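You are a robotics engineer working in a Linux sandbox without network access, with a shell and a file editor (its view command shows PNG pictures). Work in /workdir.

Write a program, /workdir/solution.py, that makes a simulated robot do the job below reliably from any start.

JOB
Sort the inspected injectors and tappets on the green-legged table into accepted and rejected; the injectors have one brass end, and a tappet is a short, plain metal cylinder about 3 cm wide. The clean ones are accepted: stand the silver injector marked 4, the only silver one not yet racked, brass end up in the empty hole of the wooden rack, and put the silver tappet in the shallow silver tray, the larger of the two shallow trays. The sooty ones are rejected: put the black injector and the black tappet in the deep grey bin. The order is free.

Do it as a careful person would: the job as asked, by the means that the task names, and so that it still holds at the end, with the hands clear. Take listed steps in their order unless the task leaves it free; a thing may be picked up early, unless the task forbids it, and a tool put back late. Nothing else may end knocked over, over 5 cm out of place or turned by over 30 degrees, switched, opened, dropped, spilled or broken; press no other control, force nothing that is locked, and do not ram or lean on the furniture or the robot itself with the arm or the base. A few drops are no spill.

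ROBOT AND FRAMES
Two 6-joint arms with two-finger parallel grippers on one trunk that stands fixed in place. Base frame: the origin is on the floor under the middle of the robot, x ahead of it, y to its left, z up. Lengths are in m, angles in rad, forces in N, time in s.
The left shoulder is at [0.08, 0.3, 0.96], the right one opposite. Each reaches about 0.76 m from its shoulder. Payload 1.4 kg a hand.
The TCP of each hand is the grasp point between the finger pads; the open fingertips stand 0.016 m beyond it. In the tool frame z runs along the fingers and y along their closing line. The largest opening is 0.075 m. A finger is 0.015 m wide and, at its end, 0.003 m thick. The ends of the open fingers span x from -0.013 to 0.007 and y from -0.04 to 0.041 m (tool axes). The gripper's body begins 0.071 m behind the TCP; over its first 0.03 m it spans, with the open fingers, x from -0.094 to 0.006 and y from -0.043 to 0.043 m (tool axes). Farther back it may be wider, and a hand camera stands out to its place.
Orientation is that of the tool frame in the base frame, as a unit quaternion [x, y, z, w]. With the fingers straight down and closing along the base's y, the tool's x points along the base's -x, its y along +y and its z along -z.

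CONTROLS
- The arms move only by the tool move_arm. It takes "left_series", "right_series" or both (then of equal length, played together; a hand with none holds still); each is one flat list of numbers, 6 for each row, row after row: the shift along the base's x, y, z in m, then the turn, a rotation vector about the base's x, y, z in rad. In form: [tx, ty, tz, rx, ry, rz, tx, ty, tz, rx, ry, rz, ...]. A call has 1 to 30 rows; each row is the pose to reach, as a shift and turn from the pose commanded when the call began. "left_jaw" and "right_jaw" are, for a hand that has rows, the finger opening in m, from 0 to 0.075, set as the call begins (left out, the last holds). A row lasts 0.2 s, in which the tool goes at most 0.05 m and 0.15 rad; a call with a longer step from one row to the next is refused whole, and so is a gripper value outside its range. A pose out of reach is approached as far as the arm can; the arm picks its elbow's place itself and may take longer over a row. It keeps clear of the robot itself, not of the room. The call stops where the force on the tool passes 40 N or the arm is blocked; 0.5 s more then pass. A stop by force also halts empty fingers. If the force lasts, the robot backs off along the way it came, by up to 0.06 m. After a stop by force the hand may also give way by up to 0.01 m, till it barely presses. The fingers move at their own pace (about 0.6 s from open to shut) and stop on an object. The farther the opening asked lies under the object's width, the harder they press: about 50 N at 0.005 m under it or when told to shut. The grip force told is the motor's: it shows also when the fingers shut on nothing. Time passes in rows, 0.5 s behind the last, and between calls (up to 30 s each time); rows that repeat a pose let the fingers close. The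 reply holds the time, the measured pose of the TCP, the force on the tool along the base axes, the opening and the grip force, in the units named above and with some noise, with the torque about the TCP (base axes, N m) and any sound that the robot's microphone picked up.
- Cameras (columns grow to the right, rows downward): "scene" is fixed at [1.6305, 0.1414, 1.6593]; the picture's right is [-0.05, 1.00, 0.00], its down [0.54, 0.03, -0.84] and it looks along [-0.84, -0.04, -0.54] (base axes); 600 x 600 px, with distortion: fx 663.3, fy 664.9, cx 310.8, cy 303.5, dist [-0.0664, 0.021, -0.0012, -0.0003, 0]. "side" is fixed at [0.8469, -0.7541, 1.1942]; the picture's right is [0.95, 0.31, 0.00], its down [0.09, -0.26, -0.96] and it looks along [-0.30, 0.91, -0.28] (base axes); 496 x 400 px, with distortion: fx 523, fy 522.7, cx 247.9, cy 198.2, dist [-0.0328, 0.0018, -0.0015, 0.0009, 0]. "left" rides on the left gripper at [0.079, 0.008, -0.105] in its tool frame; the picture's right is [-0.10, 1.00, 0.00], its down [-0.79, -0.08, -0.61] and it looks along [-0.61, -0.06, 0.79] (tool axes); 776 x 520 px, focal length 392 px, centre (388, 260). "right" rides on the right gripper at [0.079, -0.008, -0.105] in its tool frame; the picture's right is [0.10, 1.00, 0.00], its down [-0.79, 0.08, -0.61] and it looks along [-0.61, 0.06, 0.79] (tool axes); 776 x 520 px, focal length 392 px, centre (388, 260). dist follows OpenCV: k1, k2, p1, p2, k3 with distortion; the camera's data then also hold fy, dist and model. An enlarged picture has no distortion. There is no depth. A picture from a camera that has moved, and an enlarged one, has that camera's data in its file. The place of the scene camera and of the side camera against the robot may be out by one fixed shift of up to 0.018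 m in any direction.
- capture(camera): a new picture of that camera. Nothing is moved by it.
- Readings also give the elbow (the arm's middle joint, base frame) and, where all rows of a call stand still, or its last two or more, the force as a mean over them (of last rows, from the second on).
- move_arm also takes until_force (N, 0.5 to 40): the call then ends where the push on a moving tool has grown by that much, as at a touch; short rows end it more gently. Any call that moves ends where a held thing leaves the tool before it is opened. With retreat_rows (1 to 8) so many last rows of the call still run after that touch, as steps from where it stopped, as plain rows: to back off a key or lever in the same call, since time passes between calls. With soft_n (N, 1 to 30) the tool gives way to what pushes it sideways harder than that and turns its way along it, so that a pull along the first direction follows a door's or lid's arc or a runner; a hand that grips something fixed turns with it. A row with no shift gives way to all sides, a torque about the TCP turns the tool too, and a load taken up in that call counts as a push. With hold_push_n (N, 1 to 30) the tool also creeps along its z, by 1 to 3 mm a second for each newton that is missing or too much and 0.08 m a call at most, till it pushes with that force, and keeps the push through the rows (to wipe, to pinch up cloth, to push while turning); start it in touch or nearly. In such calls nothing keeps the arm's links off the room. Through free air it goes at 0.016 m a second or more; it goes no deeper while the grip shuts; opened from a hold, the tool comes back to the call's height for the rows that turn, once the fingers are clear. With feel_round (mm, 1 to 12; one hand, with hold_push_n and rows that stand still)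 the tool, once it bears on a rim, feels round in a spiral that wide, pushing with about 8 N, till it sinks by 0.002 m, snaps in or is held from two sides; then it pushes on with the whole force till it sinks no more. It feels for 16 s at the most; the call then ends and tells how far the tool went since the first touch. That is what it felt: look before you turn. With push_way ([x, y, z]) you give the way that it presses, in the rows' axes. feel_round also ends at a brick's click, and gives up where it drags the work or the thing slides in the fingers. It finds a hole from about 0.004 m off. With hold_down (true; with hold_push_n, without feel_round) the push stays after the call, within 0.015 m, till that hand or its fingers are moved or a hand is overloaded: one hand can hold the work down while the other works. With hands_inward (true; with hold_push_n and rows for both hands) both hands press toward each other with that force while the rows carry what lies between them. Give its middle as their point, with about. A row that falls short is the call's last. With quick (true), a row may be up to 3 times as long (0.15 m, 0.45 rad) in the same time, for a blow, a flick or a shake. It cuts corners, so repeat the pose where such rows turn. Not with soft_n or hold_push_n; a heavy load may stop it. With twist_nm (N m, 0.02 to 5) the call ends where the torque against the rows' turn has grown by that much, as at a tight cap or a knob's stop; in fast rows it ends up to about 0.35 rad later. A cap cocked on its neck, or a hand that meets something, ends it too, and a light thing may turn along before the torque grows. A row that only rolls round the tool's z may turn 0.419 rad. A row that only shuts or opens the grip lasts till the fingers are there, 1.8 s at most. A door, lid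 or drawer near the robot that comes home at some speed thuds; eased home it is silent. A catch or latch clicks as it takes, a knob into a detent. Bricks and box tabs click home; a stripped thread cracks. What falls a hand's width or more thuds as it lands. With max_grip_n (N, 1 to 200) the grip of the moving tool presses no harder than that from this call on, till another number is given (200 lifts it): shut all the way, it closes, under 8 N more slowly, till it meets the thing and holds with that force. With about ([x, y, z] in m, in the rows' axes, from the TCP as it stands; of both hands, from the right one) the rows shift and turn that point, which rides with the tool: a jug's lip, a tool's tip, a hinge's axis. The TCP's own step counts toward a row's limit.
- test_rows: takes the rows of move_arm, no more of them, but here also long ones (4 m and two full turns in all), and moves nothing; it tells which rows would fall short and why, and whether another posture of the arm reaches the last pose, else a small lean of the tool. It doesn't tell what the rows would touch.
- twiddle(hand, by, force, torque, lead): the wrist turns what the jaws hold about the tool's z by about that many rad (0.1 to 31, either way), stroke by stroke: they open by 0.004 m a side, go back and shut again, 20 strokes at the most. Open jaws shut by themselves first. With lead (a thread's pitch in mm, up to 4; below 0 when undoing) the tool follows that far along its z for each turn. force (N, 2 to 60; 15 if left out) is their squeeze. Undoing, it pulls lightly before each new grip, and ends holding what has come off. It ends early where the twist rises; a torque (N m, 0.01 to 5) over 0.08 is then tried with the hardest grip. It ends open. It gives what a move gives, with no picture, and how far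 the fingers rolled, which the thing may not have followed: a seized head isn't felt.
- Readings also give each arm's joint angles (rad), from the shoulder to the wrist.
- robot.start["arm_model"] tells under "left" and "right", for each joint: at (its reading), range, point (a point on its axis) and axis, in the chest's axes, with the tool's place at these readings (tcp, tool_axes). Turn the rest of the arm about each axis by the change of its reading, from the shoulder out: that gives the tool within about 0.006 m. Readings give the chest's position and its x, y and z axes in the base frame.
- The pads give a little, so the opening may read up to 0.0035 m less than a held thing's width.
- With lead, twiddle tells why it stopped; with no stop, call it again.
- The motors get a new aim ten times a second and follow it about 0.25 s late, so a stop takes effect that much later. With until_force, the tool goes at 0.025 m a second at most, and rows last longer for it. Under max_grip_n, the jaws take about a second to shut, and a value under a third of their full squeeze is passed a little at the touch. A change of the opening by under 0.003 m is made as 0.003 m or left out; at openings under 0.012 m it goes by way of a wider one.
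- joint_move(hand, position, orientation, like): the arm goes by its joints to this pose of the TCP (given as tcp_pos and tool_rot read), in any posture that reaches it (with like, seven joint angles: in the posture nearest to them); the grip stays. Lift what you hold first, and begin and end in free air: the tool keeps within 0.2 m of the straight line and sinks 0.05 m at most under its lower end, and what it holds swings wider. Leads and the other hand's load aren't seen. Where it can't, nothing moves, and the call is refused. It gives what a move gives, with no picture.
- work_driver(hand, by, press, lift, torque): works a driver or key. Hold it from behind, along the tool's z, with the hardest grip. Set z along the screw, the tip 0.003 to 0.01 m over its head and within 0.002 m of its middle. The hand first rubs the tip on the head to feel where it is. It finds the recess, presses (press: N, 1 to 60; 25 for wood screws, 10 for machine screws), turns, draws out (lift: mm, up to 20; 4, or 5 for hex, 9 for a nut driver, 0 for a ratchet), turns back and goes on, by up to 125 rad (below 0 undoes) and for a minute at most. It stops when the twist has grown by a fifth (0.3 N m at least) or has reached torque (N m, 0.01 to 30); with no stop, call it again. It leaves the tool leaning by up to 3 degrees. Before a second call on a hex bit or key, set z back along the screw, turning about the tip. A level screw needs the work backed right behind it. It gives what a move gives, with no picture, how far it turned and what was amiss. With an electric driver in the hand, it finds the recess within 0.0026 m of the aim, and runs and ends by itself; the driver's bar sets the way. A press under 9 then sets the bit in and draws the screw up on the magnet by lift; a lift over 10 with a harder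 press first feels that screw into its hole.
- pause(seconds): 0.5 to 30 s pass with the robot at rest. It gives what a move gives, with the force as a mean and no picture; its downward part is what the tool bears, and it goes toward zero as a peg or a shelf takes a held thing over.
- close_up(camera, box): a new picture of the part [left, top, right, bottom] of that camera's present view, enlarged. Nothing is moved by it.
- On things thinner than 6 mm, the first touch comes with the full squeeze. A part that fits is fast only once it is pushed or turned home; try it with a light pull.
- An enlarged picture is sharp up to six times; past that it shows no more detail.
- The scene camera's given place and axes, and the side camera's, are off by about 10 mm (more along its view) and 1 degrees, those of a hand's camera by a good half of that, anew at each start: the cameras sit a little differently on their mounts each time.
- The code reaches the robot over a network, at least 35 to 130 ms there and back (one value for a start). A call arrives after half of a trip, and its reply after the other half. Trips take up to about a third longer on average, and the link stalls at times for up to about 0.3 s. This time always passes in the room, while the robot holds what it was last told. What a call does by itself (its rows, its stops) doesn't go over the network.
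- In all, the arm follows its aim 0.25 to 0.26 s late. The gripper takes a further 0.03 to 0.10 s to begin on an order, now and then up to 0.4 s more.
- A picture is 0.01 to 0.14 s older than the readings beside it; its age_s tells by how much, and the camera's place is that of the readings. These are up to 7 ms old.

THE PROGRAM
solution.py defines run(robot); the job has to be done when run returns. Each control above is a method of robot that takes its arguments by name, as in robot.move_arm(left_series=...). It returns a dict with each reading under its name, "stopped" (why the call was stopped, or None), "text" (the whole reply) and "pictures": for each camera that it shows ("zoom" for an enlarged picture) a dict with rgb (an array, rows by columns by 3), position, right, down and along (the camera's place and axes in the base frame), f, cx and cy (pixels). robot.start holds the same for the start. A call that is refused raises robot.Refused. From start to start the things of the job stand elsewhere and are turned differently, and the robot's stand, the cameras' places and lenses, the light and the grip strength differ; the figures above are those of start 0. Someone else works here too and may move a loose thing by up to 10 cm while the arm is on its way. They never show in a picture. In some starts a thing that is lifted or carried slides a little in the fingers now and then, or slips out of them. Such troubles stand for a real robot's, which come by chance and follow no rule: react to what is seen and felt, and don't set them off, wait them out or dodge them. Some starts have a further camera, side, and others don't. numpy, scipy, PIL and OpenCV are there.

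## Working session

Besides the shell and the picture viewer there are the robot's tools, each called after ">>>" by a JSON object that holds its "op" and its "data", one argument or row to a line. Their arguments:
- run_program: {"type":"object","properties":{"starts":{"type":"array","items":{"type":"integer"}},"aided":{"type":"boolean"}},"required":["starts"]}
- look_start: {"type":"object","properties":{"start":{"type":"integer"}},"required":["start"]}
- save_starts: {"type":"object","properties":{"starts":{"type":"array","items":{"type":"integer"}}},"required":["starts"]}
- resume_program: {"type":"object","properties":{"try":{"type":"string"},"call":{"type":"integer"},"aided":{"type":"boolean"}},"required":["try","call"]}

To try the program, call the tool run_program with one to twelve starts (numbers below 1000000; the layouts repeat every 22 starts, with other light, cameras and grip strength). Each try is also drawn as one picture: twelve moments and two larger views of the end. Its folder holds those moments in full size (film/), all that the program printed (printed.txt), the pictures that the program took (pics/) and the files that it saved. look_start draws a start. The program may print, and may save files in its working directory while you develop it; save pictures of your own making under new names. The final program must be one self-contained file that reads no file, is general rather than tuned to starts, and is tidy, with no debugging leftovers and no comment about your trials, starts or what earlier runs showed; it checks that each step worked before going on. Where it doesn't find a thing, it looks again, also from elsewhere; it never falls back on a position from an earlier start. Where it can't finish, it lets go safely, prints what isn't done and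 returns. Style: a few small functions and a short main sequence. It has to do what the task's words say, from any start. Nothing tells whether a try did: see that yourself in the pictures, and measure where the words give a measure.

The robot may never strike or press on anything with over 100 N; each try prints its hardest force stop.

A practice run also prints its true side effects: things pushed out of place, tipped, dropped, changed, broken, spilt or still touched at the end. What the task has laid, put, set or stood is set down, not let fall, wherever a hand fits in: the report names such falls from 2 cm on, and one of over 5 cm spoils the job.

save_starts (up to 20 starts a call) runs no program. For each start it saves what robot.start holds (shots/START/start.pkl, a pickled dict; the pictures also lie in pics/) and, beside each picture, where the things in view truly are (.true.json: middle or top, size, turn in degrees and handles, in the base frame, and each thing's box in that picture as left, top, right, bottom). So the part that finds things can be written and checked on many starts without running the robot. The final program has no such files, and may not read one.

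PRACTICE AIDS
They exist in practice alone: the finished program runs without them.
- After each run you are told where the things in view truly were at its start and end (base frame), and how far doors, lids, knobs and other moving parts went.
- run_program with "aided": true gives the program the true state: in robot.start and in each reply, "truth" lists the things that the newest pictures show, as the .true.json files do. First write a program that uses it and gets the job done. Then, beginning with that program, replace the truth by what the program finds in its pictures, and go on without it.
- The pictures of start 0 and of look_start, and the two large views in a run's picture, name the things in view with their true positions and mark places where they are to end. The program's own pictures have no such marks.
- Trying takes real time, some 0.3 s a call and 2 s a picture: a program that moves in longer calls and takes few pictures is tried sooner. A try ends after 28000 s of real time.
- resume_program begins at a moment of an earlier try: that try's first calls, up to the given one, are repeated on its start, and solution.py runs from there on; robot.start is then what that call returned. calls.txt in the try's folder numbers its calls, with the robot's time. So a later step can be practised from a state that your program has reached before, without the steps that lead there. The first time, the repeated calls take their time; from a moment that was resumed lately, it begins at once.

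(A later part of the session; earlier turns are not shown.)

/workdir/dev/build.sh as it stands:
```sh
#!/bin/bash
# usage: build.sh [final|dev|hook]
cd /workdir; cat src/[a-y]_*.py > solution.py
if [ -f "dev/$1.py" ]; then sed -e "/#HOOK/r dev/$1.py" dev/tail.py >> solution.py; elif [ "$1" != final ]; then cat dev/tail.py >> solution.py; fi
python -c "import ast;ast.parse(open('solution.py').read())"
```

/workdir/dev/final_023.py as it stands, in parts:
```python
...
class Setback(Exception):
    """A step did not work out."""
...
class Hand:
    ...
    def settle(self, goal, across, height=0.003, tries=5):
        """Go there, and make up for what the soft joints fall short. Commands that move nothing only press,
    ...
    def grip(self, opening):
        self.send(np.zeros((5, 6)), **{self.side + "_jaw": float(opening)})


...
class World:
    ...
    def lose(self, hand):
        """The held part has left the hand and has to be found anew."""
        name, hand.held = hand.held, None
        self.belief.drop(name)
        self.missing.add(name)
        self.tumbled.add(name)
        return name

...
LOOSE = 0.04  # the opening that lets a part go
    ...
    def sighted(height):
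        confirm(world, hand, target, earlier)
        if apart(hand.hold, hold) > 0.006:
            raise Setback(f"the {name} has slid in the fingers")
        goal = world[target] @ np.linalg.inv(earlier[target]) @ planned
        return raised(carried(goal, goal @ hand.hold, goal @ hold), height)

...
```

>>> {"op": "run_program", "data": {
  "starts": [207,211,212,213,214,215,216,217,218,219,220,221]
}}

```text
start 207: the program ran to its end; ended at 502 s after 226 calls; force stops 0; side effects: none; picture: runs/023_start207/film.png
truly, at the start (base frame, m): diesel injector middle [0.598, -0.022, 0.902], turned 136.0 degrees; injector rack fourth hole top [0.69, -0.017, 0.855], turned -90.0 degrees; bucket tappet middle [0.559, 0.256, 0.862], turned -120.0 degrees; tappet tray middle [0.72, 0.28, 0.861], turned -90.0 degrees; sooty injector middle [0.528, -0.142, 0.864], turned -37.0 degrees; parts bin middle [0.715, -0.15, 0.885], turned -180.0 degrees; sooty tappet middle [0.507, -0.338, 0.862], turned -71.0 degrees; diesel injector middle [0.69, 0.127, 0.908], turned 180.0 degrees; diesel injector middle [0.69, 0.079, 0.908], turned -180.0 degrees; injector rack middle [0.69, 0.055, 0.875], turned -90.0 degrees; diesel injector middle [0.69, 0.031, 0.908], turned -180.0 degrees
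truly, at the end (base frame, m): diesel injector middle [0.689, -0.016, 0.908], turned 110.0 degrees; injector rack fourth hole top [0.69, -0.017, 0.855], turned -90.0 degrees; bucket tappet middle [0.699, 0.275, 0.865], turned -119.0 degrees; tappet tray middle [0.72, 0.28, 0.861], turned -90.0 degrees; sooty injector middle [0.708, -0.174, 0.866], turned 7.0 degrees; parts bin middle [0.715, -0.15, 0.885], turned 180.0 degrees; sooty tappet middle [0.743, -0.115, 0.865], turned 3.0 degrees; diesel injector middle [0.69, 0.127, 0.908], turned 180.0 degrees; diesel injector middle [0.69, 0.079, 0.908], turned -180.0 degrees; diesel injector middle [0.69, 0.031, 0.908], turned -180.0 degrees; injector rack middle [0.69, 0.055, 0.875], turned -90.0 degrees; m-ten bolt middle [0.83, 0.17, 0.868], turned -90.0 degrees; m-ten bolt middle [0.83, 0.125, 0.868], turned -90.0 degrees
the silver injector slipped out of the fingers
the black tappet is not where it was
the black tappet slipped out of the fingers
the black tappet slipped out of the fingers
the left arm does not get to its place
the silver injector is in the rack
the black injector is in the bin
the black tappet is in the bin
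the silver tappet is in the tray

start 211: the program ran to its end; ended at 276 s after 130 calls; force stops 0; side effects: none; picture: runs/023_start211/film.png
truly, at the start (base frame, m): diesel injector middle [0.54, -0.071, 0.902], turned 57.0 degrees; injector rack fourth hole top [0.69, -0.067, 0.855], turned -90.0 degrees; bucket tappet middle [0.645, 0.157, 0.862], turned -10.0 degrees; tappet tray middle [0.604, 0.322, 0.861], turned 31.0 degrees; sooty injector middle [0.557, -0.164, 0.864], turned -69.0 degrees; parts bin middle [0.715, -0.2, 0.885], turned -180.0 degrees; sooty tappet middle [0.526, -0.395, 0.862], turned -99.0 degrees; diesel injector middle [0.69, 0.077, 0.908], turned 180.0 degrees; diesel injector middle [0.69, 0.029, 0.908], turned -180.0 degrees; diesel injector middle [0.69, -0.019, 0.908], turned -180.0 degrees; injector rack middle [0.69, 0.005, 0.875], turned -90.0 degrees
truly, at the end (base frame, m): diesel injector middle [0.688, -0.068, 0.908], turned 38.0 degrees; injector rack fourth hole top [0.69, -0.067, 0.855], turned -90.0 degrees; bucket tappet middle [0.606, 0.321, 0.865], turned -5.0 degrees; tappet tray middle [0.604, 0.322, 0.861], turned 31.0 degrees; sooty injector middle [0.715, -0.205, 0.867], turned 17.0 degrees; parts bin middle [0.715, -0.2, 0.885], turned -180.0 degrees; sooty tappet middle [0.705, -0.145, 0.865], turned -71.0 degrees; diesel injector middle [0.69, 0.077, 0.908], turned 180.0 degrees; diesel injector middle [0.69, -0.019, 0.908], turned 180.0 degrees; diesel injector middle [0.69, 0.029, 0.908], turned 180.0 degrees; injector rack middle [0.69, 0.005, 0.875], turned -90.0 degrees; m-ten bolt middle [0.83, 0.12, 0.868], turned -90.0 degrees
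the silver injector is in the rack
the black injector is in the bin
the black tappet is in the bin
the silver tappet is in the tray

start 212: the program ran to its end; ended at 403 s after 201 calls; force stops 0; side effects: none; picture: runs/023_start212/film.png
truly, at the start (base frame, m): diesel injector middle [0.582, -0.031, 0.902], turned -14.0 degrees; injector rack fourth hole top [0.69, -0.017, 0.855], turned -90.0 degrees; bucket tappet middle [0.507, 0.305, 0.862], turned -82.0 degrees; tappet tray middle [0.72, 0.28, 0.861], turned -90.0 degrees; sooty injector middle [0.548, -0.173, 0.864], turned -14.0 degrees; parts bin middle [0.715, -0.15, 0.885], turned -180.0 degrees; sooty tappet middle [0.61, -0.314, 0.862], turned 156.0 degrees; diesel injector middle [0.69, 0.127, 0.908], turned 180.0 degrees; diesel injector middle [0.69, 0.079, 0.908], turned -180.0 degrees; injector rack middle [0.69, 0.055, 0.875], turned -90.0 degrees; diesel injector middle [0.69, 0.031, 0.908], turned -180.0 degrees
truly, at the end (base frame, m): diesel injector middle [0.688, -0.019, 0.908], turned -42.0 degrees; injector rack fourth hole top [0.69, -0.017, 0.855], turned -90.0 degrees; bucket tappet middle [0.707, 0.297, 0.865], turned -95.0 degrees; tappet tray middle [0.72, 0.28, 0.861], turned -90.0 degrees; sooty injector middle [0.708, -0.167, 0.866], turned 5.0 degrees; parts bin middle [0.715, -0.15, 0.885], turned 180.0 degrees; sooty tappet middle [0.712, -0.114, 0.865], turned 7.0 degrees; diesel injector middle [0.69, 0.127, 0.908], turned 180.0 degrees; diesel injector middle [0.69, 0.079, 0.908], turned 180.0 degrees; diesel injector middle [0.69, 0.031, 0.908], turned 180.0 degrees; injector rack middle [0.69, 0.055, 0.875], turned -90.0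 degrees; m-ten bolt middle [0.83, 0.17, 0.868], turned -90.0 degrees; m-ten bolt middle [0.83, 0.125, 0.868], turned -90.0 degrees
the black tappet slipped out of the fingers
the black tappet slipped out of the fingers
the black tappet is not where it was
the silver injector is in the rack
the black injector is in the bin
the black tappet is in the bin
the silver tappet is in the tray

start 213: the program ran to its end; ended at 304 s after 151 calls; force stops 0; side effects: none; picture: runs/023_start213/film.png
truly, at the start (base frame, m): diesel injector middle [0.547, -0.063, 0.902], turned -88.0 degrees; bucket tappet middle [0.608, 0.073, 0.862], turned 1.0 degrees; tappet tray middle [0.644, 0.309, 0.861], turned -97.0 degrees; sooty injector middle [0.537, -0.148, 0.864], turned -131.0 degrees; parts bin middle [0.715, -0.2, 0.885], turned -180.0 degrees; sooty tappet middle [0.565, -0.369, 0.862], turned 25.0 degrees; diesel injector middle [0.69, 0.077, 0.908], turned 180.0 degrees; diesel injector middle [0.69, 0.029, 0.908], turned -180.0 degrees; diesel injector middle [0.69, -0.019, 0.908], turned -180.0 degrees; injector rack middle [0.69, 0.005, 0.875], turned -90.0 degrees
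truly, at the end (base frame, m): diesel injector middle [0.69, -0.069, 0.909], turned -111.0 degrees; injector rack fourth hole top [0.69, -0.067, 0.855], turned -90.0 degrees; bucket tappet middle [0.648, 0.311, 0.865], turned 31.0 degrees; tappet tray middle [0.644, 0.309, 0.861], turned -97.0 degrees; sooty injector middle [0.719, -0.21, 0.867], turned -174.0 degrees; parts bin middle [0.715, -0.2, 0.885], turned 180.0 degrees; sooty tappet middle [0.711, -0.154, 0.865], turned 52.0 degrees; diesel injector middle [0.69, 0.077, 0.908], turned 180.0 degrees; diesel injector middle [0.69, 0.029, 0.908], turned 180.0 degrees; diesel injector middle [0.69, -0.019, 0.908], turned 180.0 degrees; injector rack middle [0.69, 0.005, 0.875], turned -90.0 degrees; m-ten bolt middle [0.83, 0.12, 0.868], turned -90.0 degrees; m-ten bolt middle [0.83, 0.075, 0.868], turned -90.0 degrees
the black injector slipped out of the fingers
the silver injector is in the rack
the black injector is in the bin
the black tappet is in the bin
the silver tappet is in the tray

start 214: the program ran to its end; ended at 298 s after 135 calls; force stops 0; side effects: none; picture: runs/023_start214/film.png
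truly, at the start (base frame, m): diesel injector middle [0.509, -0.044, 0.902], turned -126.0 degrees; injector rack fourth hole top [0.69, -0.017, 0.855], turned -90.0 degrees; bucket tappet middle [0.605, 0.18, 0.862], turned 86.0 degrees; tappet tray middle [0.661, 0.375, 0.861], turned 69.0 degrees; sooty injector middle [0.538, -0.149, 0.864], turned -58.0 degrees; parts bin middle [0.715, -0.15, 0.885], turned -180.0 degrees; sooty tappet middle [0.559, -0.341, 0.862], turned -176.0 degrees; diesel injector middle [0.69, 0.127, 0.908], turned 180.0 degrees; diesel injector middle [0.69, 0.079, 0.908], turned -180.0 degrees; injector rack middle [0.69, 0.055, 0.875], turned -90.0 degrees; diesel injector middle [0.69, 0.031, 0.908], turned -180.0 degrees
truly, at the end (base frame, m): diesel injector middle [0.688, -0.017, 0.908], turned -147.0 degrees; injector rack fourth hole top [0.69, -0.017, 0.855], turned -90.0 degrees; bucket tappet middle [0.666, 0.371, 0.865], turned 87.0 degrees; tappet tray middle [0.661, 0.375, 0.861], turned 69.0 degrees; sooty injector middle [0.683, -0.246, 0.867], turned -7.0 degrees; parts bin middle [0.693, -0.239, 0.885], turned -180.0 degrees; sooty tappet middle [0.692, -0.193, 0.865], turned -160.0 degrees; diesel injector middle [0.69, 0.127, 0.908], turned 180.0 degrees; diesel injector middle [0.69, 0.079, 0.908], turned 180.0 degrees; diesel injector middle [0.69, 0.031, 0.908], turned 180.0 degrees; injector rack middle [0.69, 0.055, 0.875], turned -90.0 degrees; m-ten bolt middle [0.83, 0.17, 0.868], turned -90.0 degrees; m-ten bolt middle [0.83, 0.125, 0.868], turned -90.0 degrees
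the bin is not where it was
the silver injector is in the rack
the black injector is in the bin
the black tappet is in the bin
the silver tappet is in the tray

start 215: the program ran to its end; ended at 271 s after 133 calls; force stops 0; side effects: none; picture: runs/023_start215/film.png
truly, at the start (base frame, m): diesel injector middle [0.597, -0.084, 0.902], turned 98.0 degrees; injector rack fourth hole top [0.69, -0.067, 0.855], turned -90.0 degrees; bucket tappet middle [0.591, 0.048, 0.862], turned -8.0 degrees; tappet tray middle [0.625, 0.335, 0.861], turned -136.0 degrees; sooty injector middle [0.545, -0.068, 0.864], turned 83.0 degrees; parts bin middle [0.715, -0.2, 0.885], turned -180.0 degrees; sooty tappet middle [0.536, -0.388, 0.862], turned 2.0 degrees; diesel injector middle [0.69, 0.077, 0.908], turned 180.0 degrees; diesel injector middle [0.69, 0.029, 0.908], turned -180.0 degrees; diesel injector middle [0.69, -0.019, 0.908], turned -180.0 degrees; injector rack middle [0.69, 0.005, 0.875], turned -90.0 degrees
truly, at the end (base frame, m): diesel injector middle [0.688, -0.067, 0.908], turned 99.0 degrees; injector rack fourth hole top [0.69, -0.067, 0.855], turned -90.0 degrees; bucket tappet middle [0.627, 0.34, 0.865], turned 31.0 degrees; tappet tray middle [0.625, 0.335, 0.861], turned -136.0 degrees; sooty injector middle [0.707, -0.2, 0.867], turned -2.0 degrees; parts bin middle [0.715, -0.2, 0.885], turned -180.0 degrees; sooty tappet middle [0.723, -0.137, 0.865], turned 26.0 degrees; diesel injector middle [0.69, 0.077, 0.908], turned 180.0 degrees; diesel injector middle [0.69, 0.029, 0.908], turned 180.0 degrees; diesel injector middle [0.69, -0.019, 0.908], turned 180.0 degrees; injector rack middle [0.69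, 0.005, 0.875], turned -90.0 degrees; m-ten bolt middle [0.83, 0.12, 0.868], turned -90.0 degrees
the silver injector is in the rack
the black injector is in the bin
the black tappet is in the bin
the silver tappet is in the tray

start 216: the program ran to its end; ended at 270 s after 134 calls; force stops 0; side effects: none; picture: runs/023_start216/film.png
truly, at the start (base frame, m): diesel injector middle [0.55, -0.126, 0.902], turned -44.0 degrees; injector rack fourth hole top [0.69, -0.067, 0.855], turned -90.0 degrees; bucket tappet middle [0.576, 0.281, 0.862], turned -88.0 degrees; tappet tray middle [0.72, 0.23, 0.861], turned -90.0 degrees; sooty injector middle [0.554, -0.183, 0.864], turned 11.0 degrees; parts bin middle [0.715, -0.2, 0.885], turned -180.0 degrees; sooty tappet middle [0.599, -0.408, 0.862], turned 152.0 degrees; diesel injector middle [0.69, 0.077, 0.908], turned 180.0 degrees; diesel injector middle [0.69, 0.029, 0.908], turned -180.0 degrees; diesel injector middle [0.69, -0.019, 0.908], turned -180.0 degrees; injector rack middle [0.69, 0.005, 0.875], turned -90.0 degrees
truly, at the end (base frame, m): diesel injector middle [0.69, -0.069, 0.908], turned -54.0 degrees; injector rack fourth hole top [0.69, -0.067, 0.855], turned -90.0 degrees; bucket tappet middle [0.701, 0.227, 0.865], turned -94.0 degrees; tappet tray middle [0.72, 0.23, 0.861], turned -90.0 degrees; sooty injector middle [0.704, -0.234, 0.867], turned 6.0 degrees; parts bin middle [0.715, -0.2, 0.885], turned -180.0 degrees; sooty tappet middle [0.72, -0.167, 0.865], turned 173.0 degrees; diesel injector middle [0.69, 0.077, 0.908], turned 180.0 degrees; diesel injector middle [0.69, 0.029, 0.908], turned 180.0 degrees; diesel injector middle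 [0.69, -0.019, 0.908], turned 180.0 degrees; injector rack middle [0.69, 0.005, 0.875], turned -90.0 degrees; m-ten bolt middle [0.83, 0.12, 0.868], turned -90.0 degrees
the silver injector is in the rack
the black injector is in the bin
the black tappet is in the bin
the silver tappet is in the tray

start 217: the program ran to its end; ended at 327 s after 160 calls; force stops 0; side effects: none; picture: runs/023_start217/film.png
truly, at the start (base frame, m): diesel injector middle [0.642, -0.096, 0.902], turned 47.0 degrees; injector rack fourth hole top [0.74, -0.067, 0.855], turned -90.0 degrees; bucket tappet middle [0.659, 0.257, 0.862], turned 147.0 degrees; tappet tray middle [0.77, 0.23, 0.861], turned -90.0 degrees; sooty injector middle [0.592, -0.245, 0.864], turned -169.0 degrees; parts bin middle [0.765, -0.2, 0.885], turned -180.0 degrees; sooty tappet middle [0.627, -0.348, 0.862], turned 155.0 degrees; diesel injector middle [0.74, 0.077, 0.908], turned 180.0 degrees; diesel injector middle [0.74, 0.029, 0.908], turned -180.0 degrees; diesel injector middle [0.74, -0.019, 0.908], turned -180.0 degrees
truly, at the end (base frame, m): diesel injector middle [0.739, -0.067, 0.908], turned 39.0 degrees; injector rack fourth hole top [0.74, -0.067, 0.855], turned -90.0 degrees; bucket tappet middle [0.729, 0.274, 0.865], turned 141.0 degrees; tappet tray middle [0.77, 0.23, 0.861], turned -90.0 degrees; sooty injector middle [0.768, -0.148, 0.865], turned 152.0 degrees; parts bin middle [0.765, -0.2, 0.885], turned 180.0 degrees; sooty tappet middle [0.794, -0.228, 0.865], turned 170.0 degrees; diesel injector middle [0.74, 0.077, 0.908], turned 180.0 degrees; diesel injector middle [0.74, -0.019, 0.908], turned -180.0 degrees; diesel injector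 middle [0.74, 0.029, 0.908], turned -180.0 degrees; injector rack middle [0.74, 0.005, 0.875], turned -90.0 degrees
the black tappet slipped out of the fingers
the silver injector is in the rack
the black injector is in the bin
the black tappet is in the bin
the silver tappet is in the tray

start 218: the program ran to its end; ended at 286 s after 135 calls; force stops 0; side effects: none; picture: runs/023_start218/film.png
truly, at the start (base frame, m): diesel injector middle [0.51, -0.106, 0.902], turned -46.0 degrees; injector rack fourth hole top [0.69, -0.017, 0.855], turned -90.0 degrees; bucket tappet middle [0.626, 0.127, 0.862], turned 83.0 degrees; tappet tray middle [0.695, 0.34, 0.861], turned -84.0 degrees; sooty injector middle [0.58, -0.176, 0.864], turned -106.0 degrees; parts bin middle [0.715, -0.15, 0.885], turned -180.0 degrees; sooty tappet middle [0.566, -0.336, 0.862], turned 62.0 degrees; diesel injector middle [0.69, 0.127, 0.908], turned 180.0 degrees; diesel injector middle [0.69, 0.079, 0.908], turned -180.0 degrees; injector rack middle [0.69, 0.055, 0.875], turned -90.0 degrees; diesel injector middle [0.69, 0.031, 0.908], turned -180.0 degrees
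truly, at the end (base frame, m): diesel injector middle [0.691, -0.019, 0.909], turned -51.0 degrees; injector rack fourth hole top [0.69, -0.017, 0.855], turned -90.0 degrees; bucket tappet middle [0.693, 0.338, 0.865], turned 109.0 degrees; tappet tray middle [0.695, 0.34, 0.861], turned -84.0 degrees; sooty injector middle [0.735, -0.156, 0.866], turned -156.0 degrees; parts bin middle [0.715, -0.15, 0.885], turned -180.0 degrees; sooty tappet middle [0.727, -0.094, 0.865], turned 70.0 degrees; diesel injector middle [0.69, 0.127, 0.908], turned 180.0 degrees; diesel injector middle [0.69, 0.079, 0.908], turned 180.0 degrees; diesel injector middle [0.69, 0.031, 0.908], turned 180.0 degrees; injector rack middle [0.69, 0.055, 0.875], turned -90.0 degrees; m-ten bolt middle [0.83, 0.17, 0.868], turned -90.0 degrees; m-ten bolt middle [0.83, 0.125, 0.868], turned -90.0 degrees
the silver injector is in the rack
the black injector is in the bin
the black tappet is in the bin
the silver tappet is in the tray

start 219: the program ran to its end; ended at 269 s after 131 calls; force stops 0; side effects: none; picture: runs/023_start219/film.png
truly, at the start (base frame, m): diesel injector middle [0.546, -0.073, 0.902], turned 5.0 degrees; injector rack fourth hole top [0.69, -0.067, 0.855], turned -90.0 degrees; bucket tappet middle [0.564, 0.243, 0.862], turned -121.0 degrees; tappet tray middle [0.72, 0.23, 0.861], turned -90.0 degrees; sooty injector middle [0.585, -0.207, 0.864], turned -63.0 degrees; parts bin middle [0.715, -0.2, 0.885], turned -180.0 degrees; sooty tappet middle [0.659, -0.401, 0.862], turned -16.0 degrees; diesel injector middle [0.69, 0.077, 0.908], turned 180.0 degrees; diesel injector middle [0.69, 0.029, 0.908], turned -180.0 degrees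; diesel injector middle [0.69, -0.019, 0.908], turned -180.0 degrees; injector rack middle [0.69, 0.005, 0.875], turned -90.0 degrees
truly, at the end (base frame, m): diesel injector middle [0.689, -0.066, 0.908], turned -16.0 degrees; injector rack fourth hole top [0.69, -0.067, 0.855], turned -90.0 degrees; bucket tappet middle [0.694, 0.234, 0.865], turned -116.0 degrees; tappet tray middle [0.72, 0.23, 0.861], turned -90.0 degrees; sooty injector middle [0.708, -0.228, 0.866], turned 8.0 degrees; parts bin middle [0.715, -0.2, 0.885], turned 180.0 degrees; sooty tappet middle [0.717, -0.168, 0.865], turned 2.0 degrees; diesel injector middle [0.69, 0.077, 0.908], turned 180.0 degrees; diesel injector middle [0.69, -0.019, 0.908], turned 180.0 degrees; diesel injector middle [0.69, 0.029, 0.908], turned 180.0 degrees; injector rack middle [0.69, 0.005, 0.875], turned -90.0 degrees
the silver injector is in the rack
the black injector is in the bin
the black tappet is in the bin
the silver tappet is in the tray

start 220: the program ran to its end; ended at 288 s after 140 calls; force stops 0; side effects: none; picture: runs/023_start220/film.png
truly, at the start (base frame, m): diesel injector middle [0.53, -0.097, 0.902], turned -2.0 degrees; injector rack fourth hole top [0.69, -0.017, 0.855], turned -90.0 degrees; bucket tappet middle [0.616, 0.189, 0.862], turned -135.0 degrees; tappet tray middle [0.654, 0.36, 0.861], turned -141.0 degrees; sooty injector middle [0.527, -0.181, 0.864], turned 61.0 degrees; parts bin middle [0.715, -0.15, 0.885], turned -180.0 degrees; sooty tappet middle [0.633, -0.292, 0.862], turned -170.0 degrees; diesel injector middle [0.69, 0.127, 0.908], turned 180.0 degrees; diesel injector middle [0.69, 0.079, 0.908], turned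 -180.0 degrees; injector rack middle [0.69, 0.055, 0.875], turned -90.0 degrees; diesel injector middle [0.69, 0.031, 0.908], turned -180.0 degrees
truly, at the end (base frame, m): diesel injector middle [0.689, -0.019, 0.909], turned -21.0 degrees; injector rack fourth hole top [0.69, -0.017, 0.855], turned -90.0 degrees; bucket tappet middle [0.64, 0.359, 0.865], turned -106.0 degrees; tappet tray middle [0.655, 0.36, 0.861], turned -141.0 degrees; sooty injector middle [0.706, -0.124, 0.866], turned 3.0 degrees; parts bin middle [0.715, -0.15, 0.885], turned 180.0 degrees; sooty tappet middle [0.705, -0.187, 0.865], turned -175.0 degrees; diesel injector middle [0.69, 0.127, 0.908], turned 180.0 degrees; diesel injector middle [0.69, 0.079, 0.908], turned 180.0 degrees; diesel injector middle [0.69, 0.031, 0.908], turned 180.0 degrees; injector rack middle [0.69, 0.055, 0.875], turned -90.0 degrees
the black tappet is not where it was
the silver injector is in the rack
the black injector is in the bin
the black tappet is in the bin
the silver tappet is in the tray

start 221: the program ran to its end; ended at 313 s after 156 calls; force stops 0; side effects: none; picture: runs/023_start221/film.png
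truly, at the start (base frame, m): diesel injector middle [0.603, -0.101, 0.902], turned -109.0 degrees; injector rack fourth hole top [0.69, -0.067, 0.855], turned -90.0 degrees; bucket tappet middle [0.557, 0.199, 0.862], turned -14.0 degrees; tappet tray middle [0.72, 0.23, 0.861], turned -90.0 degrees; sooty injector middle [0.538, -0.171, 0.864], turned 153.0 degrees; parts bin middle [0.715, -0.2, 0.885], turned -180.0 degrees; sooty tappet middle [0.544, -0.34, 0.862], turned -18.0 degrees; diesel injector middle [0.69, 0.077, 0.908], turned 180.0 degrees; diesel injector middle [0.69, 0.029, 0.908], turned -180.0 degrees; diesel injector middle [0.69, -0.019, 0.908], turned -180.0 degrees; injector rack middle [0.69, 0.005, 0.875], turned -90.0 degrees
truly, at the end (base frame, m): diesel injector middle [0.689, -0.066, 0.908], turned -116.0 degrees; injector rack fourth hole top [0.69, -0.067, 0.855], turned -90.0 degrees; bucket tappet middle [0.698, 0.221, 0.865], turned -1.0 degrees; tappet tray middle [0.72, 0.23, 0.861], turned -90.0 degrees; sooty injector middle [0.728, -0.198, 0.867], turned -172.0 degrees; parts bin middle [0.715, -0.2, 0.885], turned 180.0 degrees; sooty tappet middle [0.747, -0.256, 0.865], turned 32.0 degrees; diesel injector middle [0.69, 0.077, 0.908], turned 180.0 degrees; diesel injector middle [0.69, 0.029, 0.908], turned 180.0 degrees; diesel injector middle [0.69, -0.019, 0.908], turned 180.0 degrees; injector rack middle [0.69, 0.005, 0.875], turned -90.0 degrees; m-ten bolt middle [0.83, 0.12, 0.868], turned -90.0 degrees
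the black tappet slipped out of the fingers
the silver injector is in the rack
the black injector is in the bin
the black tappet is in the bin
the silver tappet is in the tray
```

```bash
cd /workdir; ls runs/023_start214/film runs/023_start214/pics | tr '\n' ' ' | sed 's/[0-9a-z_]*\.json //g'; cat dev/mont.py
```

```text
runs/023_start214/film: 00_0s.png 01_43s.png 02_57s.png 03_88s.png 04_107s.png 05_119s.png 06_146s.png 07_164s.png 08_198s.png 09_234s.png 10_263s.png 11_298s.png  runs/023_start214/pics: 000_left.png 000_right.png 000_scene.png 000_side.png 004_right.png 008_left.png 009_right.png 011_left.png 015_right.png 020_right.png 022_right.png 025_right.png 027_right.png 033_right.png 038_right.png 041_right.png 045_right.png 051_right.png 065_right.png 070_right.png 074_right.png 077_right.png 080_right.png 083_right.png 087_right.png 091_right.png 095_right.png 102_right.png 107_right.png 109_right.png 111_right.png 113_right.png 118_right.png 122_right.png 124_right.png 130_right.png 137_left.png 140_left.png 143_left.png 145_left.png 149_left.png 152_left.png 154_left.png 159_left.png import sys,cv2,numpy as np
def mont(ims,cols,w=None):
    if w: ims=[cv2.resize(i,(w,int(i.shape[0]*w/i.shape[1])),interpolation=cv2.INTER_AREA if w<i.shape[1] else cv2.INTER_CUBIC) for i in ims]
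    H=max(i.shape[0] for i in ims);W=max(i.shape[1] for i in ims)
    rows=(len(ims)+cols-1)//cols
    o=np.zeros((H*rows,W*cols,3),np.uint8)
    for k,i in enumerate(ims):
        o[k//cols*H:k//cols*H+i.shape[0],k%cols*W:k%cols*W+i.shape[1]]=i
    return o
if __name__=='__main__':
    out,cols,w=sys.argv[1],int(sys.argv[2]),int(sys.argv[3])
    ims=[]
    for f in sys.argv[4:]:
        i=cv2.imread(f); cv2.putText(i,f[-32:],(5,18),0,0.55,(0,255,255),2); ims.append(i)
    cv2.imwrite(out,mont(ims,cols,w))
```

View /workdir/runs/023_start214/film.png

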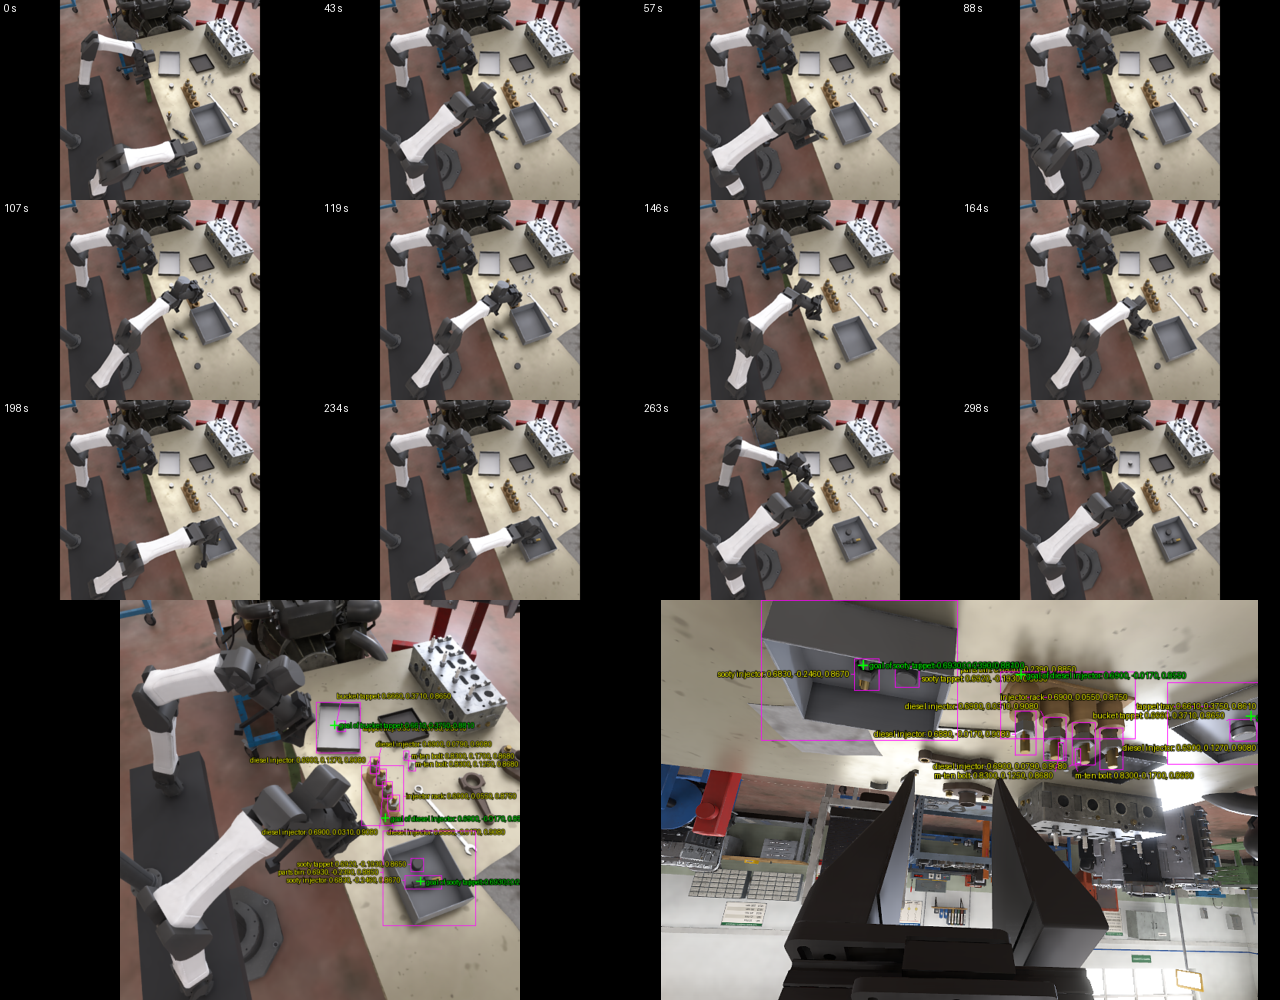

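View /workdir/runs/023_start207/film.png

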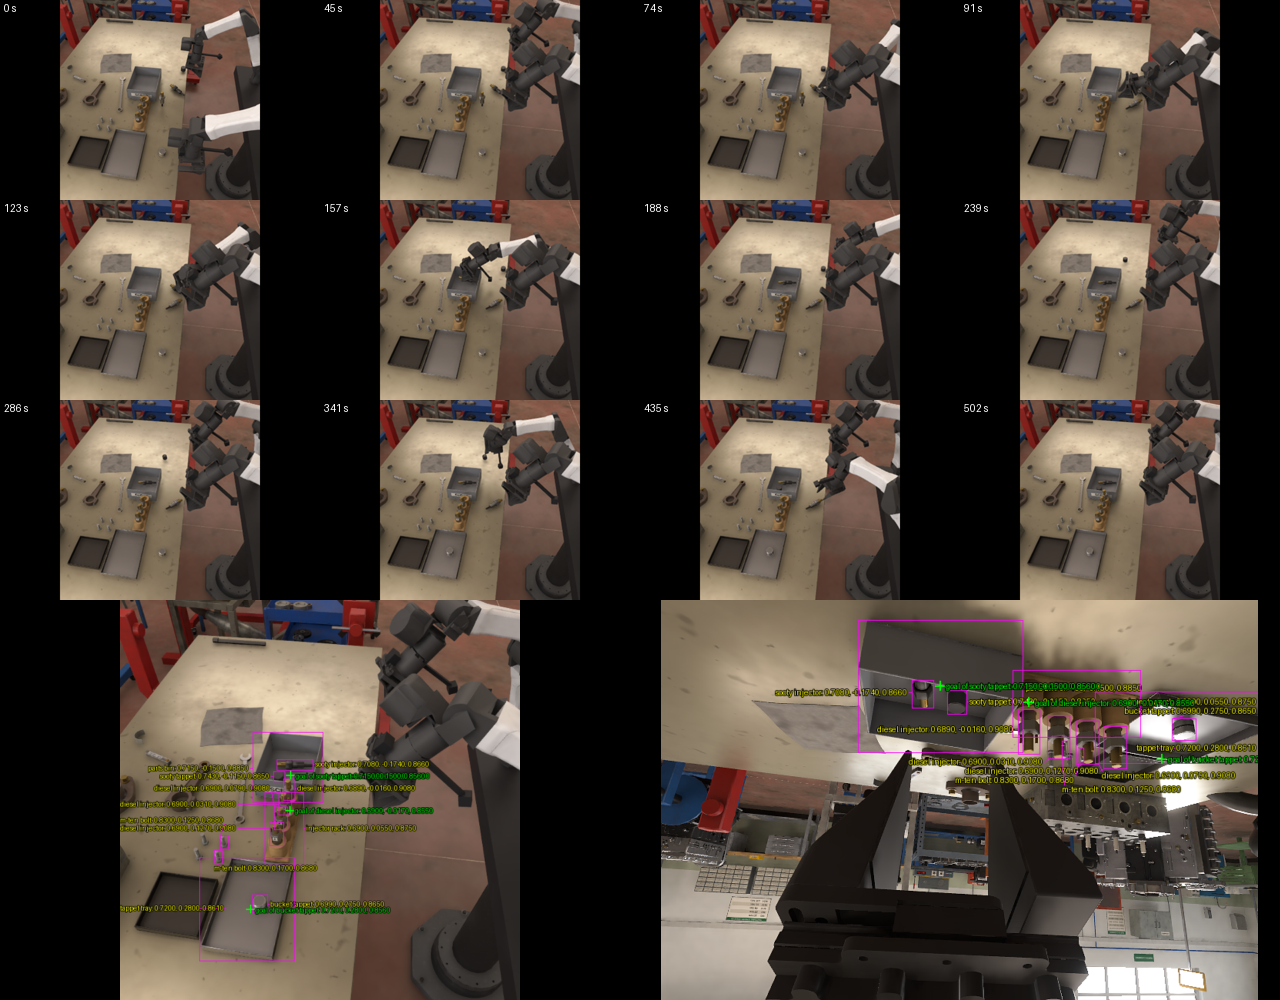

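```bash
cd /workdir && cat > dev/hole.py <<'E'
_lower = lower_into_hole; _done = []
def lower_into_hole(hand, sighted):
    if _done: return _lower(hand, sighted)
    _done.append(1)
    hand.settle(sighted(0.058), 0.003, 0.004); hand.settle(sighted(0.033), 0.0015, 0.004); hand.settle(sighted(0.028), 0.001, 0.004)
    hand.world.lose(hand); hand.grip(LOOSE); raise Setback('TEST: let go over the hole')
E
dev/build.sh hole
```

```text
(no output)
```

>>> {"op": "run_program", "data": {
  "starts": [212,217,221]
}}

```text
start 212: the program ran to its end; ended at 267 s after 135 calls; force stops 0; side effects: none; picture: runs/024_start212/film.png
truly, at the start (base frame, m): diesel injector middle [0.582, -0.031, 0.902], turned -14.0 degrees; injector rack fourth hole top [0.69, -0.017, 0.855], turned -90.0 degrees; bucket tappet middle [0.507, 0.305, 0.862], turned -82.0 degrees; tappet tray middle [0.72, 0.28, 0.861], turned -90.0 degrees; sooty injector middle [0.548, -0.173, 0.864], turned -14.0 degrees; parts bin middle [0.715, -0.15, 0.885], turned -180.0 degrees; sooty tappet middle [0.61, -0.314, 0.862], turned 156.0 degrees; diesel injector middle [0.69, 0.127, 0.908], turned 180.0 degrees; diesel injector middle [0.69, 0.079, 0.908], turned -180.0 degrees; injector rack middle [0.69, 0.055, 0.875], turned -90.0 degrees; diesel injector middle [0.69, 0.031, 0.908], turned -180.0 degrees
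truly, at the end (base frame, m): diesel injector middle [0.689, -0.018, 0.908], turned -47.0 degrees; injector rack fourth hole top [0.69, -0.017, 0.855], turned -90.0 degrees; bucket tappet middle [0.701, 0.287, 0.865], turned -73.0 degrees; tappet tray middle [0.72, 0.28, 0.861], turned -90.0 degrees; sooty injector middle [0.706, -0.177, 0.866], turned 6.0 degrees; parts bin middle [0.715, -0.15, 0.885], turned -180.0 degrees; sooty tappet middle [0.727, -0.11, 0.865], turned 178.0 degrees; diesel injector middle [0.69, 0.127, 0.908], turned 180.0 degrees; diesel injector middle [0.69, 0.079, 0.908], turned 180.0 degrees; diesel injector middle [0.69, 0.031, 0.908], turned 180.0 degrees; injector rack middle [0.69, 0.055, 0.875], turned -90.0 degrees; m-ten bolt middle [0.83, 0.17, 0.868], turned -90.0 degrees; m-ten bolt middle [0.83, 0.125, 0.868], turned -90.0 degrees
the silver injector has slid in the fingers
the silver injector is in the rack
the black injector is in the bin
the black tappet is in the bin
the silver tappet is in the tray

start 217: the program ran to its end; ended at 1337 s after 404 calls; force stops 0; side effects: none; picture: runs/024_start217/film.png
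truly, at the start (base frame, m): diesel injector middle [0.642, -0.096, 0.902], turned 47.0 degrees; injector rack fourth hole top [0.74, -0.067, 0.855], turned -90.0 degrees; bucket tappet middle [0.659, 0.257, 0.862], turned 147.0 degrees; tappet tray middle [0.77, 0.23, 0.861], turned -90.0 degrees; sooty injector middle [0.592, -0.245, 0.864], turned -169.0 degrees; parts bin middle [0.765, -0.2, 0.885], turned -180.0 degrees; sooty tappet middle [0.627, -0.348, 0.862], turned 155.0 degrees; diesel injector middle [0.74, 0.077, 0.908], turned 180.0 degrees; diesel injector middle [0.74, 0.029, 0.908], turned -180.0 degrees; diesel injector middle [0.74, -0.019, 0.908], turned -180.0 degrees
truly, at the end (base frame, m): diesel injector middle [0.704, -0.067, 0.908], turned 6.0 degrees; injector rack fourth hole top [0.708, -0.068, 0.855], turned -100.0 degrees; bucket tappet middle [0.735, 0.285, 0.865], turned 148.0 degrees; tappet tray middle [0.77, 0.23, 0.861], turned -90.0 degrees; sooty injector middle [0.744, -0.061, 0.903], turned -32.0 degrees; parts bin middle [0.765, -0.201, 0.885], turned -180.0 degrees; sooty tappet middle [0.761, -0.219, 0.865], turned 166.0 degrees; diesel injector middle [0.733, 0.074, 0.908], turned 170.0 degrees; diesel injector middle [0.717, -0.021, 0.908], turned 170.0 degrees; diesel injector middle [0.725, 0.027, 0.908], turned 170.0 degrees; injector rack middle [0.721, 0.003, 0.875], turned -100.0 degrees
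TEST: let go over the hole
the silver injector is not where it was
the right arm does not get to its place
the right arm does not get to its place
the right arm does not get to its place
the silver injector is in the rack
NOT DONE: the black injector is not in the bin; the black injector was not found
the black tappet is in the bin
the silver tappet is in the tray

start 221: the program ran to its end; ended at 356 s after 173 calls; force stops 0; side effects: none; picture: runs/024_start221/film.png
truly, at the start (base frame, m): diesel injector middle [0.603, -0.101, 0.902], turned -109.0 degrees; injector rack fourth hole top [0.69, -0.067, 0.855], turned -90.0 degrees; bucket tappet middle [0.557, 0.199, 0.862], turned -14.0 degrees; tappet tray middle [0.72, 0.23, 0.861], turned -90.0 degrees; sooty injector middle [0.538, -0.171, 0.864], turned 153.0 degrees; parts bin middle [0.715, -0.2, 0.885], turned -180.0 degrees; sooty tappet middle [0.544, -0.34, 0.862], turned -18.0 degrees; diesel injector middle [0.69, 0.077, 0.908], turned 180.0 degrees; diesel injector middle [0.69, 0.029, 0.908], turned -180.0 degrees; diesel injector middle [0.69, -0.019, 0.908], turned -180.0 degrees; injector rack middle [0.69, 0.005, 0.875], turned -90.0 degrees
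truly, at the end (base frame, m): diesel injector middle [0.689, -0.068, 0.908], turned -119.0 degrees; injector rack fourth hole top [0.69, -0.067, 0.855], turned -90.0 degrees; bucket tappet middle [0.699, 0.243, 0.865], turned -3.0 degrees; tappet tray middle [0.72, 0.23, 0.861], turned -90.0 degrees; sooty injector middle [0.723, -0.228, 0.864], turned -171.0 degrees; parts bin middle [0.715, -0.2, 0.885], turned -180.0 degrees; sooty tappet middle [0.725, -0.176, 0.865], turned -26.0 degrees; diesel injector middle [0.69, 0.077, 0.908], turned 180.0 degrees; diesel injector middle [0.69, 0.029, 0.908], turned -180.0 degrees; diesel injector middle [0.69, -0.019, 0.908], turned -180.0 degrees; injector rack middle [0.69, 0.005, 0.875], turned -90.0 degrees; m-ten bolt middle [0.83, 0.12, 0.868], turned -90.0 degrees
TEST: let go over the hole
the black injector slipped out of the fingers
the black tappet slipped out of the fingers
the silver injector is in the rack
the black injector is in the bin
the black tappet is in the bin
the silver tappet is in the tray
```

```bash
cd /workdir; cd dev; python show.py 024_start217 s 30 135 | cut -c1-160
```

```text
31 r (737 -71 956) d(-1 2 -0) 0.6 ra53/796 bi67/371 hold(0.9 0.2 -0.9) a-103.5 m69,69,46/411 
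34   jaw 0.04 -> 0.0403 0.2 
34 PRINT TEST: let go over the hole
38 r (458 -161 1118) d(-2 -1 4) 0.6 ra61/441 bi63/499 tr68/362 BI50/20 ST68/107 BT83/16 MISS SI
39 l (453 159 1116) d(-0 0 -0) 0.0 ra61/464 bi61/482 tr70/453 BI70/74 ST71/137 BT80/25 MISS SI
40 r (458 -161 1118) d(0 0 0) 0.0 ra60/440 bi63/499 tr66/362 BI52/20 ST65/108 BT89/16 MISS SI
41 l (453 159 1115) d(-0 0 -0) 0.0 ra63/464 bi61/480 tr71/452 BI69/74 ST70/137 BT74/25 MISS SI
43 r (399 -210 1089) d(1 0 0) 0.2 ra59/341 bi58/311 tr73/332 BI55/88 ST65/102 BT82/71 MISS SI
45 l (400 210 1091) d(0 -0 0) 0.3 ra57/354 bi64/467 tr79/347 BI64/20 ST73/99 MISS SI
46 r (399 -209 1089) d(-0 0 0) 0.0 ra57/340 bi58/310 tr73/332 BI56/88 ST66/103 BT83/71 MISS SI
47 l (400 210 1090) d(-0 -0 -0) 0.0 ra58/355 bi64/466 tr79/347 BI65/20 ST73/99 MISS SI
49 r (461 -360 1093) d(-0 1 1) 0.2 ra58/354 bi67/589 BI57/104 BT82/82 MISS SI
51 l (464 360 1091) d(5 1 1) 0.6 ra55/447 bi56/40 tr75/487 ST64/122 MISS SI
52 r (462 -362 1093) d(0 0 0) 0.0 ra60/354 bi68/588 BI53/104 BT81/81 MISS SI
53 l (464 360 1091) d(0 0 0) 0.0 ra56/446 bi60/37 tr76/486 ST64/123 MISS SI
55 r (380 -112 1060) d(-0 -2 0) 0.4 ra54/323 bi57/297 tr69/164 BI65/100 ST64/79 BT80/87 MISS SI
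57 l (379 109 1060) d(-1 -1 -1) 0.5 ra61/420 bi54/278 tr75/312 BI64/87 ST67/110 BT82/58 MISS SI
58 r (380 -112 1060) d(0 0 0) 0.0 ra55/324 bi58/297 tr69/163 BI60/101 ST64/79 BT80/88 MISS SI
59 l (380 109 1060) d(0 -0 -0) 0.0 ra61/421 bi54/280 tr73/313 BI58/89 ST68/109 BT80/56 MISS SI
61 r (457 -160 1116) d(-1 1 0) 0.5 ra61/433 bi63/504 tr68/353 BI58/19 ST63/104 BT91/11 MISS SI
63 l (461 159 1110) d(-0 -2 -0) 0.4 ra62/466 bi61/501 tr73/446 BI75/37 ST74/133 MISS SI
64 r (457 -160 1116) d(-0 -0 -0) 0.0 ra60/434 bi64/504 tr66/355 BI59/21 ST66/103 BT84/12 MISS SI
65 l (461 159 1110) d(-0 -0 -0) 0.0 ra61/465 bi61/502 tr72/446 BI83/38 ST75/132 MISS SI
65    plan_place r BI 9.2 (760 -242 893) 0,60,0
65    plan_pick r BI 9.7 (569 -256 868) 9,46,0
65    plan_place r BT 10.6 (765 -201 895) 3,62,3
65    plan_pick r BT 12.5 (619 -357 867) -4,47,0
65    plan_place l ST 3.3 (736 280 882) -3,55,1
65    plan_pick l ST 3.9 (664 251 868) -5,47,0
65 == pick ['left', 'silver tappet']
66   jaw 0.054 -> 0.0541 0.2 
68 l (587 261 951) d(0 2 -2) 0.2 ra59/593 bi53/63 tr81/630 ST60/195 MISS SI
70 l (624 257 904) d(1 2 -1) 0.1 ra61/501 bi62/20 tr76/710 ST60/223 MISS SI
72 l (649 252 882) d(1 0 -1) 0.0 ra64/281 bi66/9 tr75/752 ST61/256 MISS SI
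75 l (667 250 867) d(1 -0 -1) 0.1 ra70/131 tr67/716 ST51/313 MISS SI
76   jaw 0.0 -> 0.0294 54.8 
79 l (666 250 895) d(-1 -1 -1) 0.2 ra64/302 tr73/871 hold(4.4 -0.0 1.6) a-131.1 m52,56,57/299 MISS SI
79 == put ['left']
79    plan_place l ST 4.0 (737 280 881) -6,54,-1
79    plan_place l ST 3.5 (730 245 881) -5,55,0
82 l (735 276 960) d(-1 -1 0) 0.4 tr78/376 hold(4.4 -0.0 1.6) a-131.1 m59,59,54/283 MISS SI
84 l (741 281 924) d(2 -1 0) 0.5 tr74/673 hold(4.4 -0.0 1.6) a-131.1 m68,65,61/284 MISS SI
86   jaw 0.04 -> 0.0403 0.0 
90 l (695 297 963) d(1 3 0) 0.4 ra46/48 tr61/867 ST45/231 MISS SI
91 r (457 -159 1116) d(0 0 -0) 0.0 ra59/432 bi62/502 tr71/365 BI55/19 ST51/86 BT90/11 MISS SI
94 l (459 159 1116) d(-3 -1 4) 0.9 ra62/472 bi61/507 tr73/469 BI77/35 ST57/111 MISS SI
95 r (457 -159 1116) d(0 -0 -0) 0.0 ra60/432 bi64/502 tr71/365 BI56/20 ST54/86 BT86/11 MISS SI
96 l (459 159 1116) d(-0 -0 0) 0.0 ra61/473 bi61/507 tr72/469 BI80/34 ST59/111 MISS SI
98 r (403 -208 1086) d(1 0 0) 0.1 ra58/327 bi60/319 tr73/363 BI56/90 ST47/84 BT85/73 MISS SI
100 l (396 209 1088) d(-0 -0 1) 0.4 ra59/360 bi62/470 tr79/353 BI75/20 ST48/46 MISS SI
101 r (403 -208 1086) d(0 0 0) 0.0 ra59/329 bi60/319 tr74/359 BI55/89 ST58/85 BT81/72 MISS SI
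102 l (396 209 1088) d(-0 0 0) 0.0 ra59/361 bi63/467 tr80/354 BI63/21 ST51/48 MISS SI
104 r (460 -361 1090) d(1 -1 0) 0.2 ra58/365 bi67/579 BI58/113 BT86/81 MISS SI
106 l (459 360 1089) d(1 1 1) 0.2 ra56/440 bi61/34 tr79/503 ST54/97 MISS SI
107 r (460 -361 1090) d(0 -0 0) 0.0 ra58/365 bi65/581 BI56/112 BT84/80 MISS SI
108 l (459 360 1089) d(-0 0 0) 0.0 ra58/441 bi57/35 tr79/503 ST57/96 MISS SI
110 r (380 -110 1060) d(0 0 0) 0.2 ra58/320 bi56/295 tr66/179 BI59/99 ST47/65 BT81/86 MISS SI
112 l (381 110 1060) d(-1 -0 -1) 0.2 ra59/359 bi58/289 tr81/334 BI60/89 ST59/84 BT78/56 MISS SI
113 r (380 -110 1060) d(-0 0 0) 0.0 ra58/319 bi58/293 tr68/180 BI58/99 ST52/66 BT80/87 MISS SI
114 l (381 110 1060) d(-0 -0 0) 0.0 ra60/360 bi58/292 tr80/333 BI60/88 ST60/84 BT83/58 MISS SI
116 r (458 -159 1113) d(-1 0 -1) 0.4 ra62/433 bi62/503 tr72/365 BI58/23 ST53/86 BT82/23 MISS SI
118 l (461 158 1110) d(-1 -2 0) 0.3 ra63/465 bi61/501 tr73/464 BI81/39 ST64/112 MISS SI
119 r (458 -159 1113) d(-0 -0 -0) 0.0 ra62/433 bi63/503 tr72/368 BI49/21 ST57/86 BT83/22 MISS SI
120 l (461 158 1110) d(-0 -0 0) 0.0 ra63/464 bi61/501 tr73/464 BI80/39 ST61/110 MISS SI
120    plan_place r BI 8.9 (766 -244 892) -1,61,0
120    plan_pick r BI 9.5 (569 -256 868) 8,47,-1
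120    plan_place r BT 10.4 (765 -186 895) 4,63,2
120    plan_pick r BT 12.4 (619 -357 867) -5,47,0
120 == pick ['right', 'black injector']
121   jaw 0.048 -> 0.0484 0.0 
123 r (500 -269 954) d(2 -1 0) 0.2 ra58/436 bi55/498 tr74/208 BI46/134 ST59/44 BT81/117 MISS SI
125 r (529 -265 906) d(0 -3 1) 0.3 ra58/450 bi49/439 tr70/173 BI10/130 BT75/130 MISS BI
125 PRINT the silver injector is not where it was
128 r (458 -158 1111) d(-1 2 0) 0.4 ra62/433 bi62/502 tr70/367 SI54/127 BI2/25 ST59/85 BT86/26 MISS BI
129 l (461 157 1110) d(0 -0 0) 0.0 ra63/467 bi62/501 tr72/465 SI61/169 BI1/38 ST60/110 MISS BI
130 r (458 -158 1111) d(-0 0 -0) 0.0 ra62/434 bi61/502 tr71/367 SI54/125 BI3/25 ST58/86 BT86/27 MISS BI
131 l (461 157 1110) d(0 -0 0) 0.0 ra63/466 bi61/502 tr71/466 SI63/166 BI3/40 ST65/112 MISS BI
133 r (399 -208 1089) d(0 1 0) 0.3 ra57/274 bi59/354 tr73/370 SI50/129 BI3/89 ST52/84 BT80/72 MISS BI
135 l (399 210 1090) d(0 0 0) 0.2 ra60/379 bi61/455 tr81/355 SI57/147 BI4/16 ST54/69 MISS BI
```

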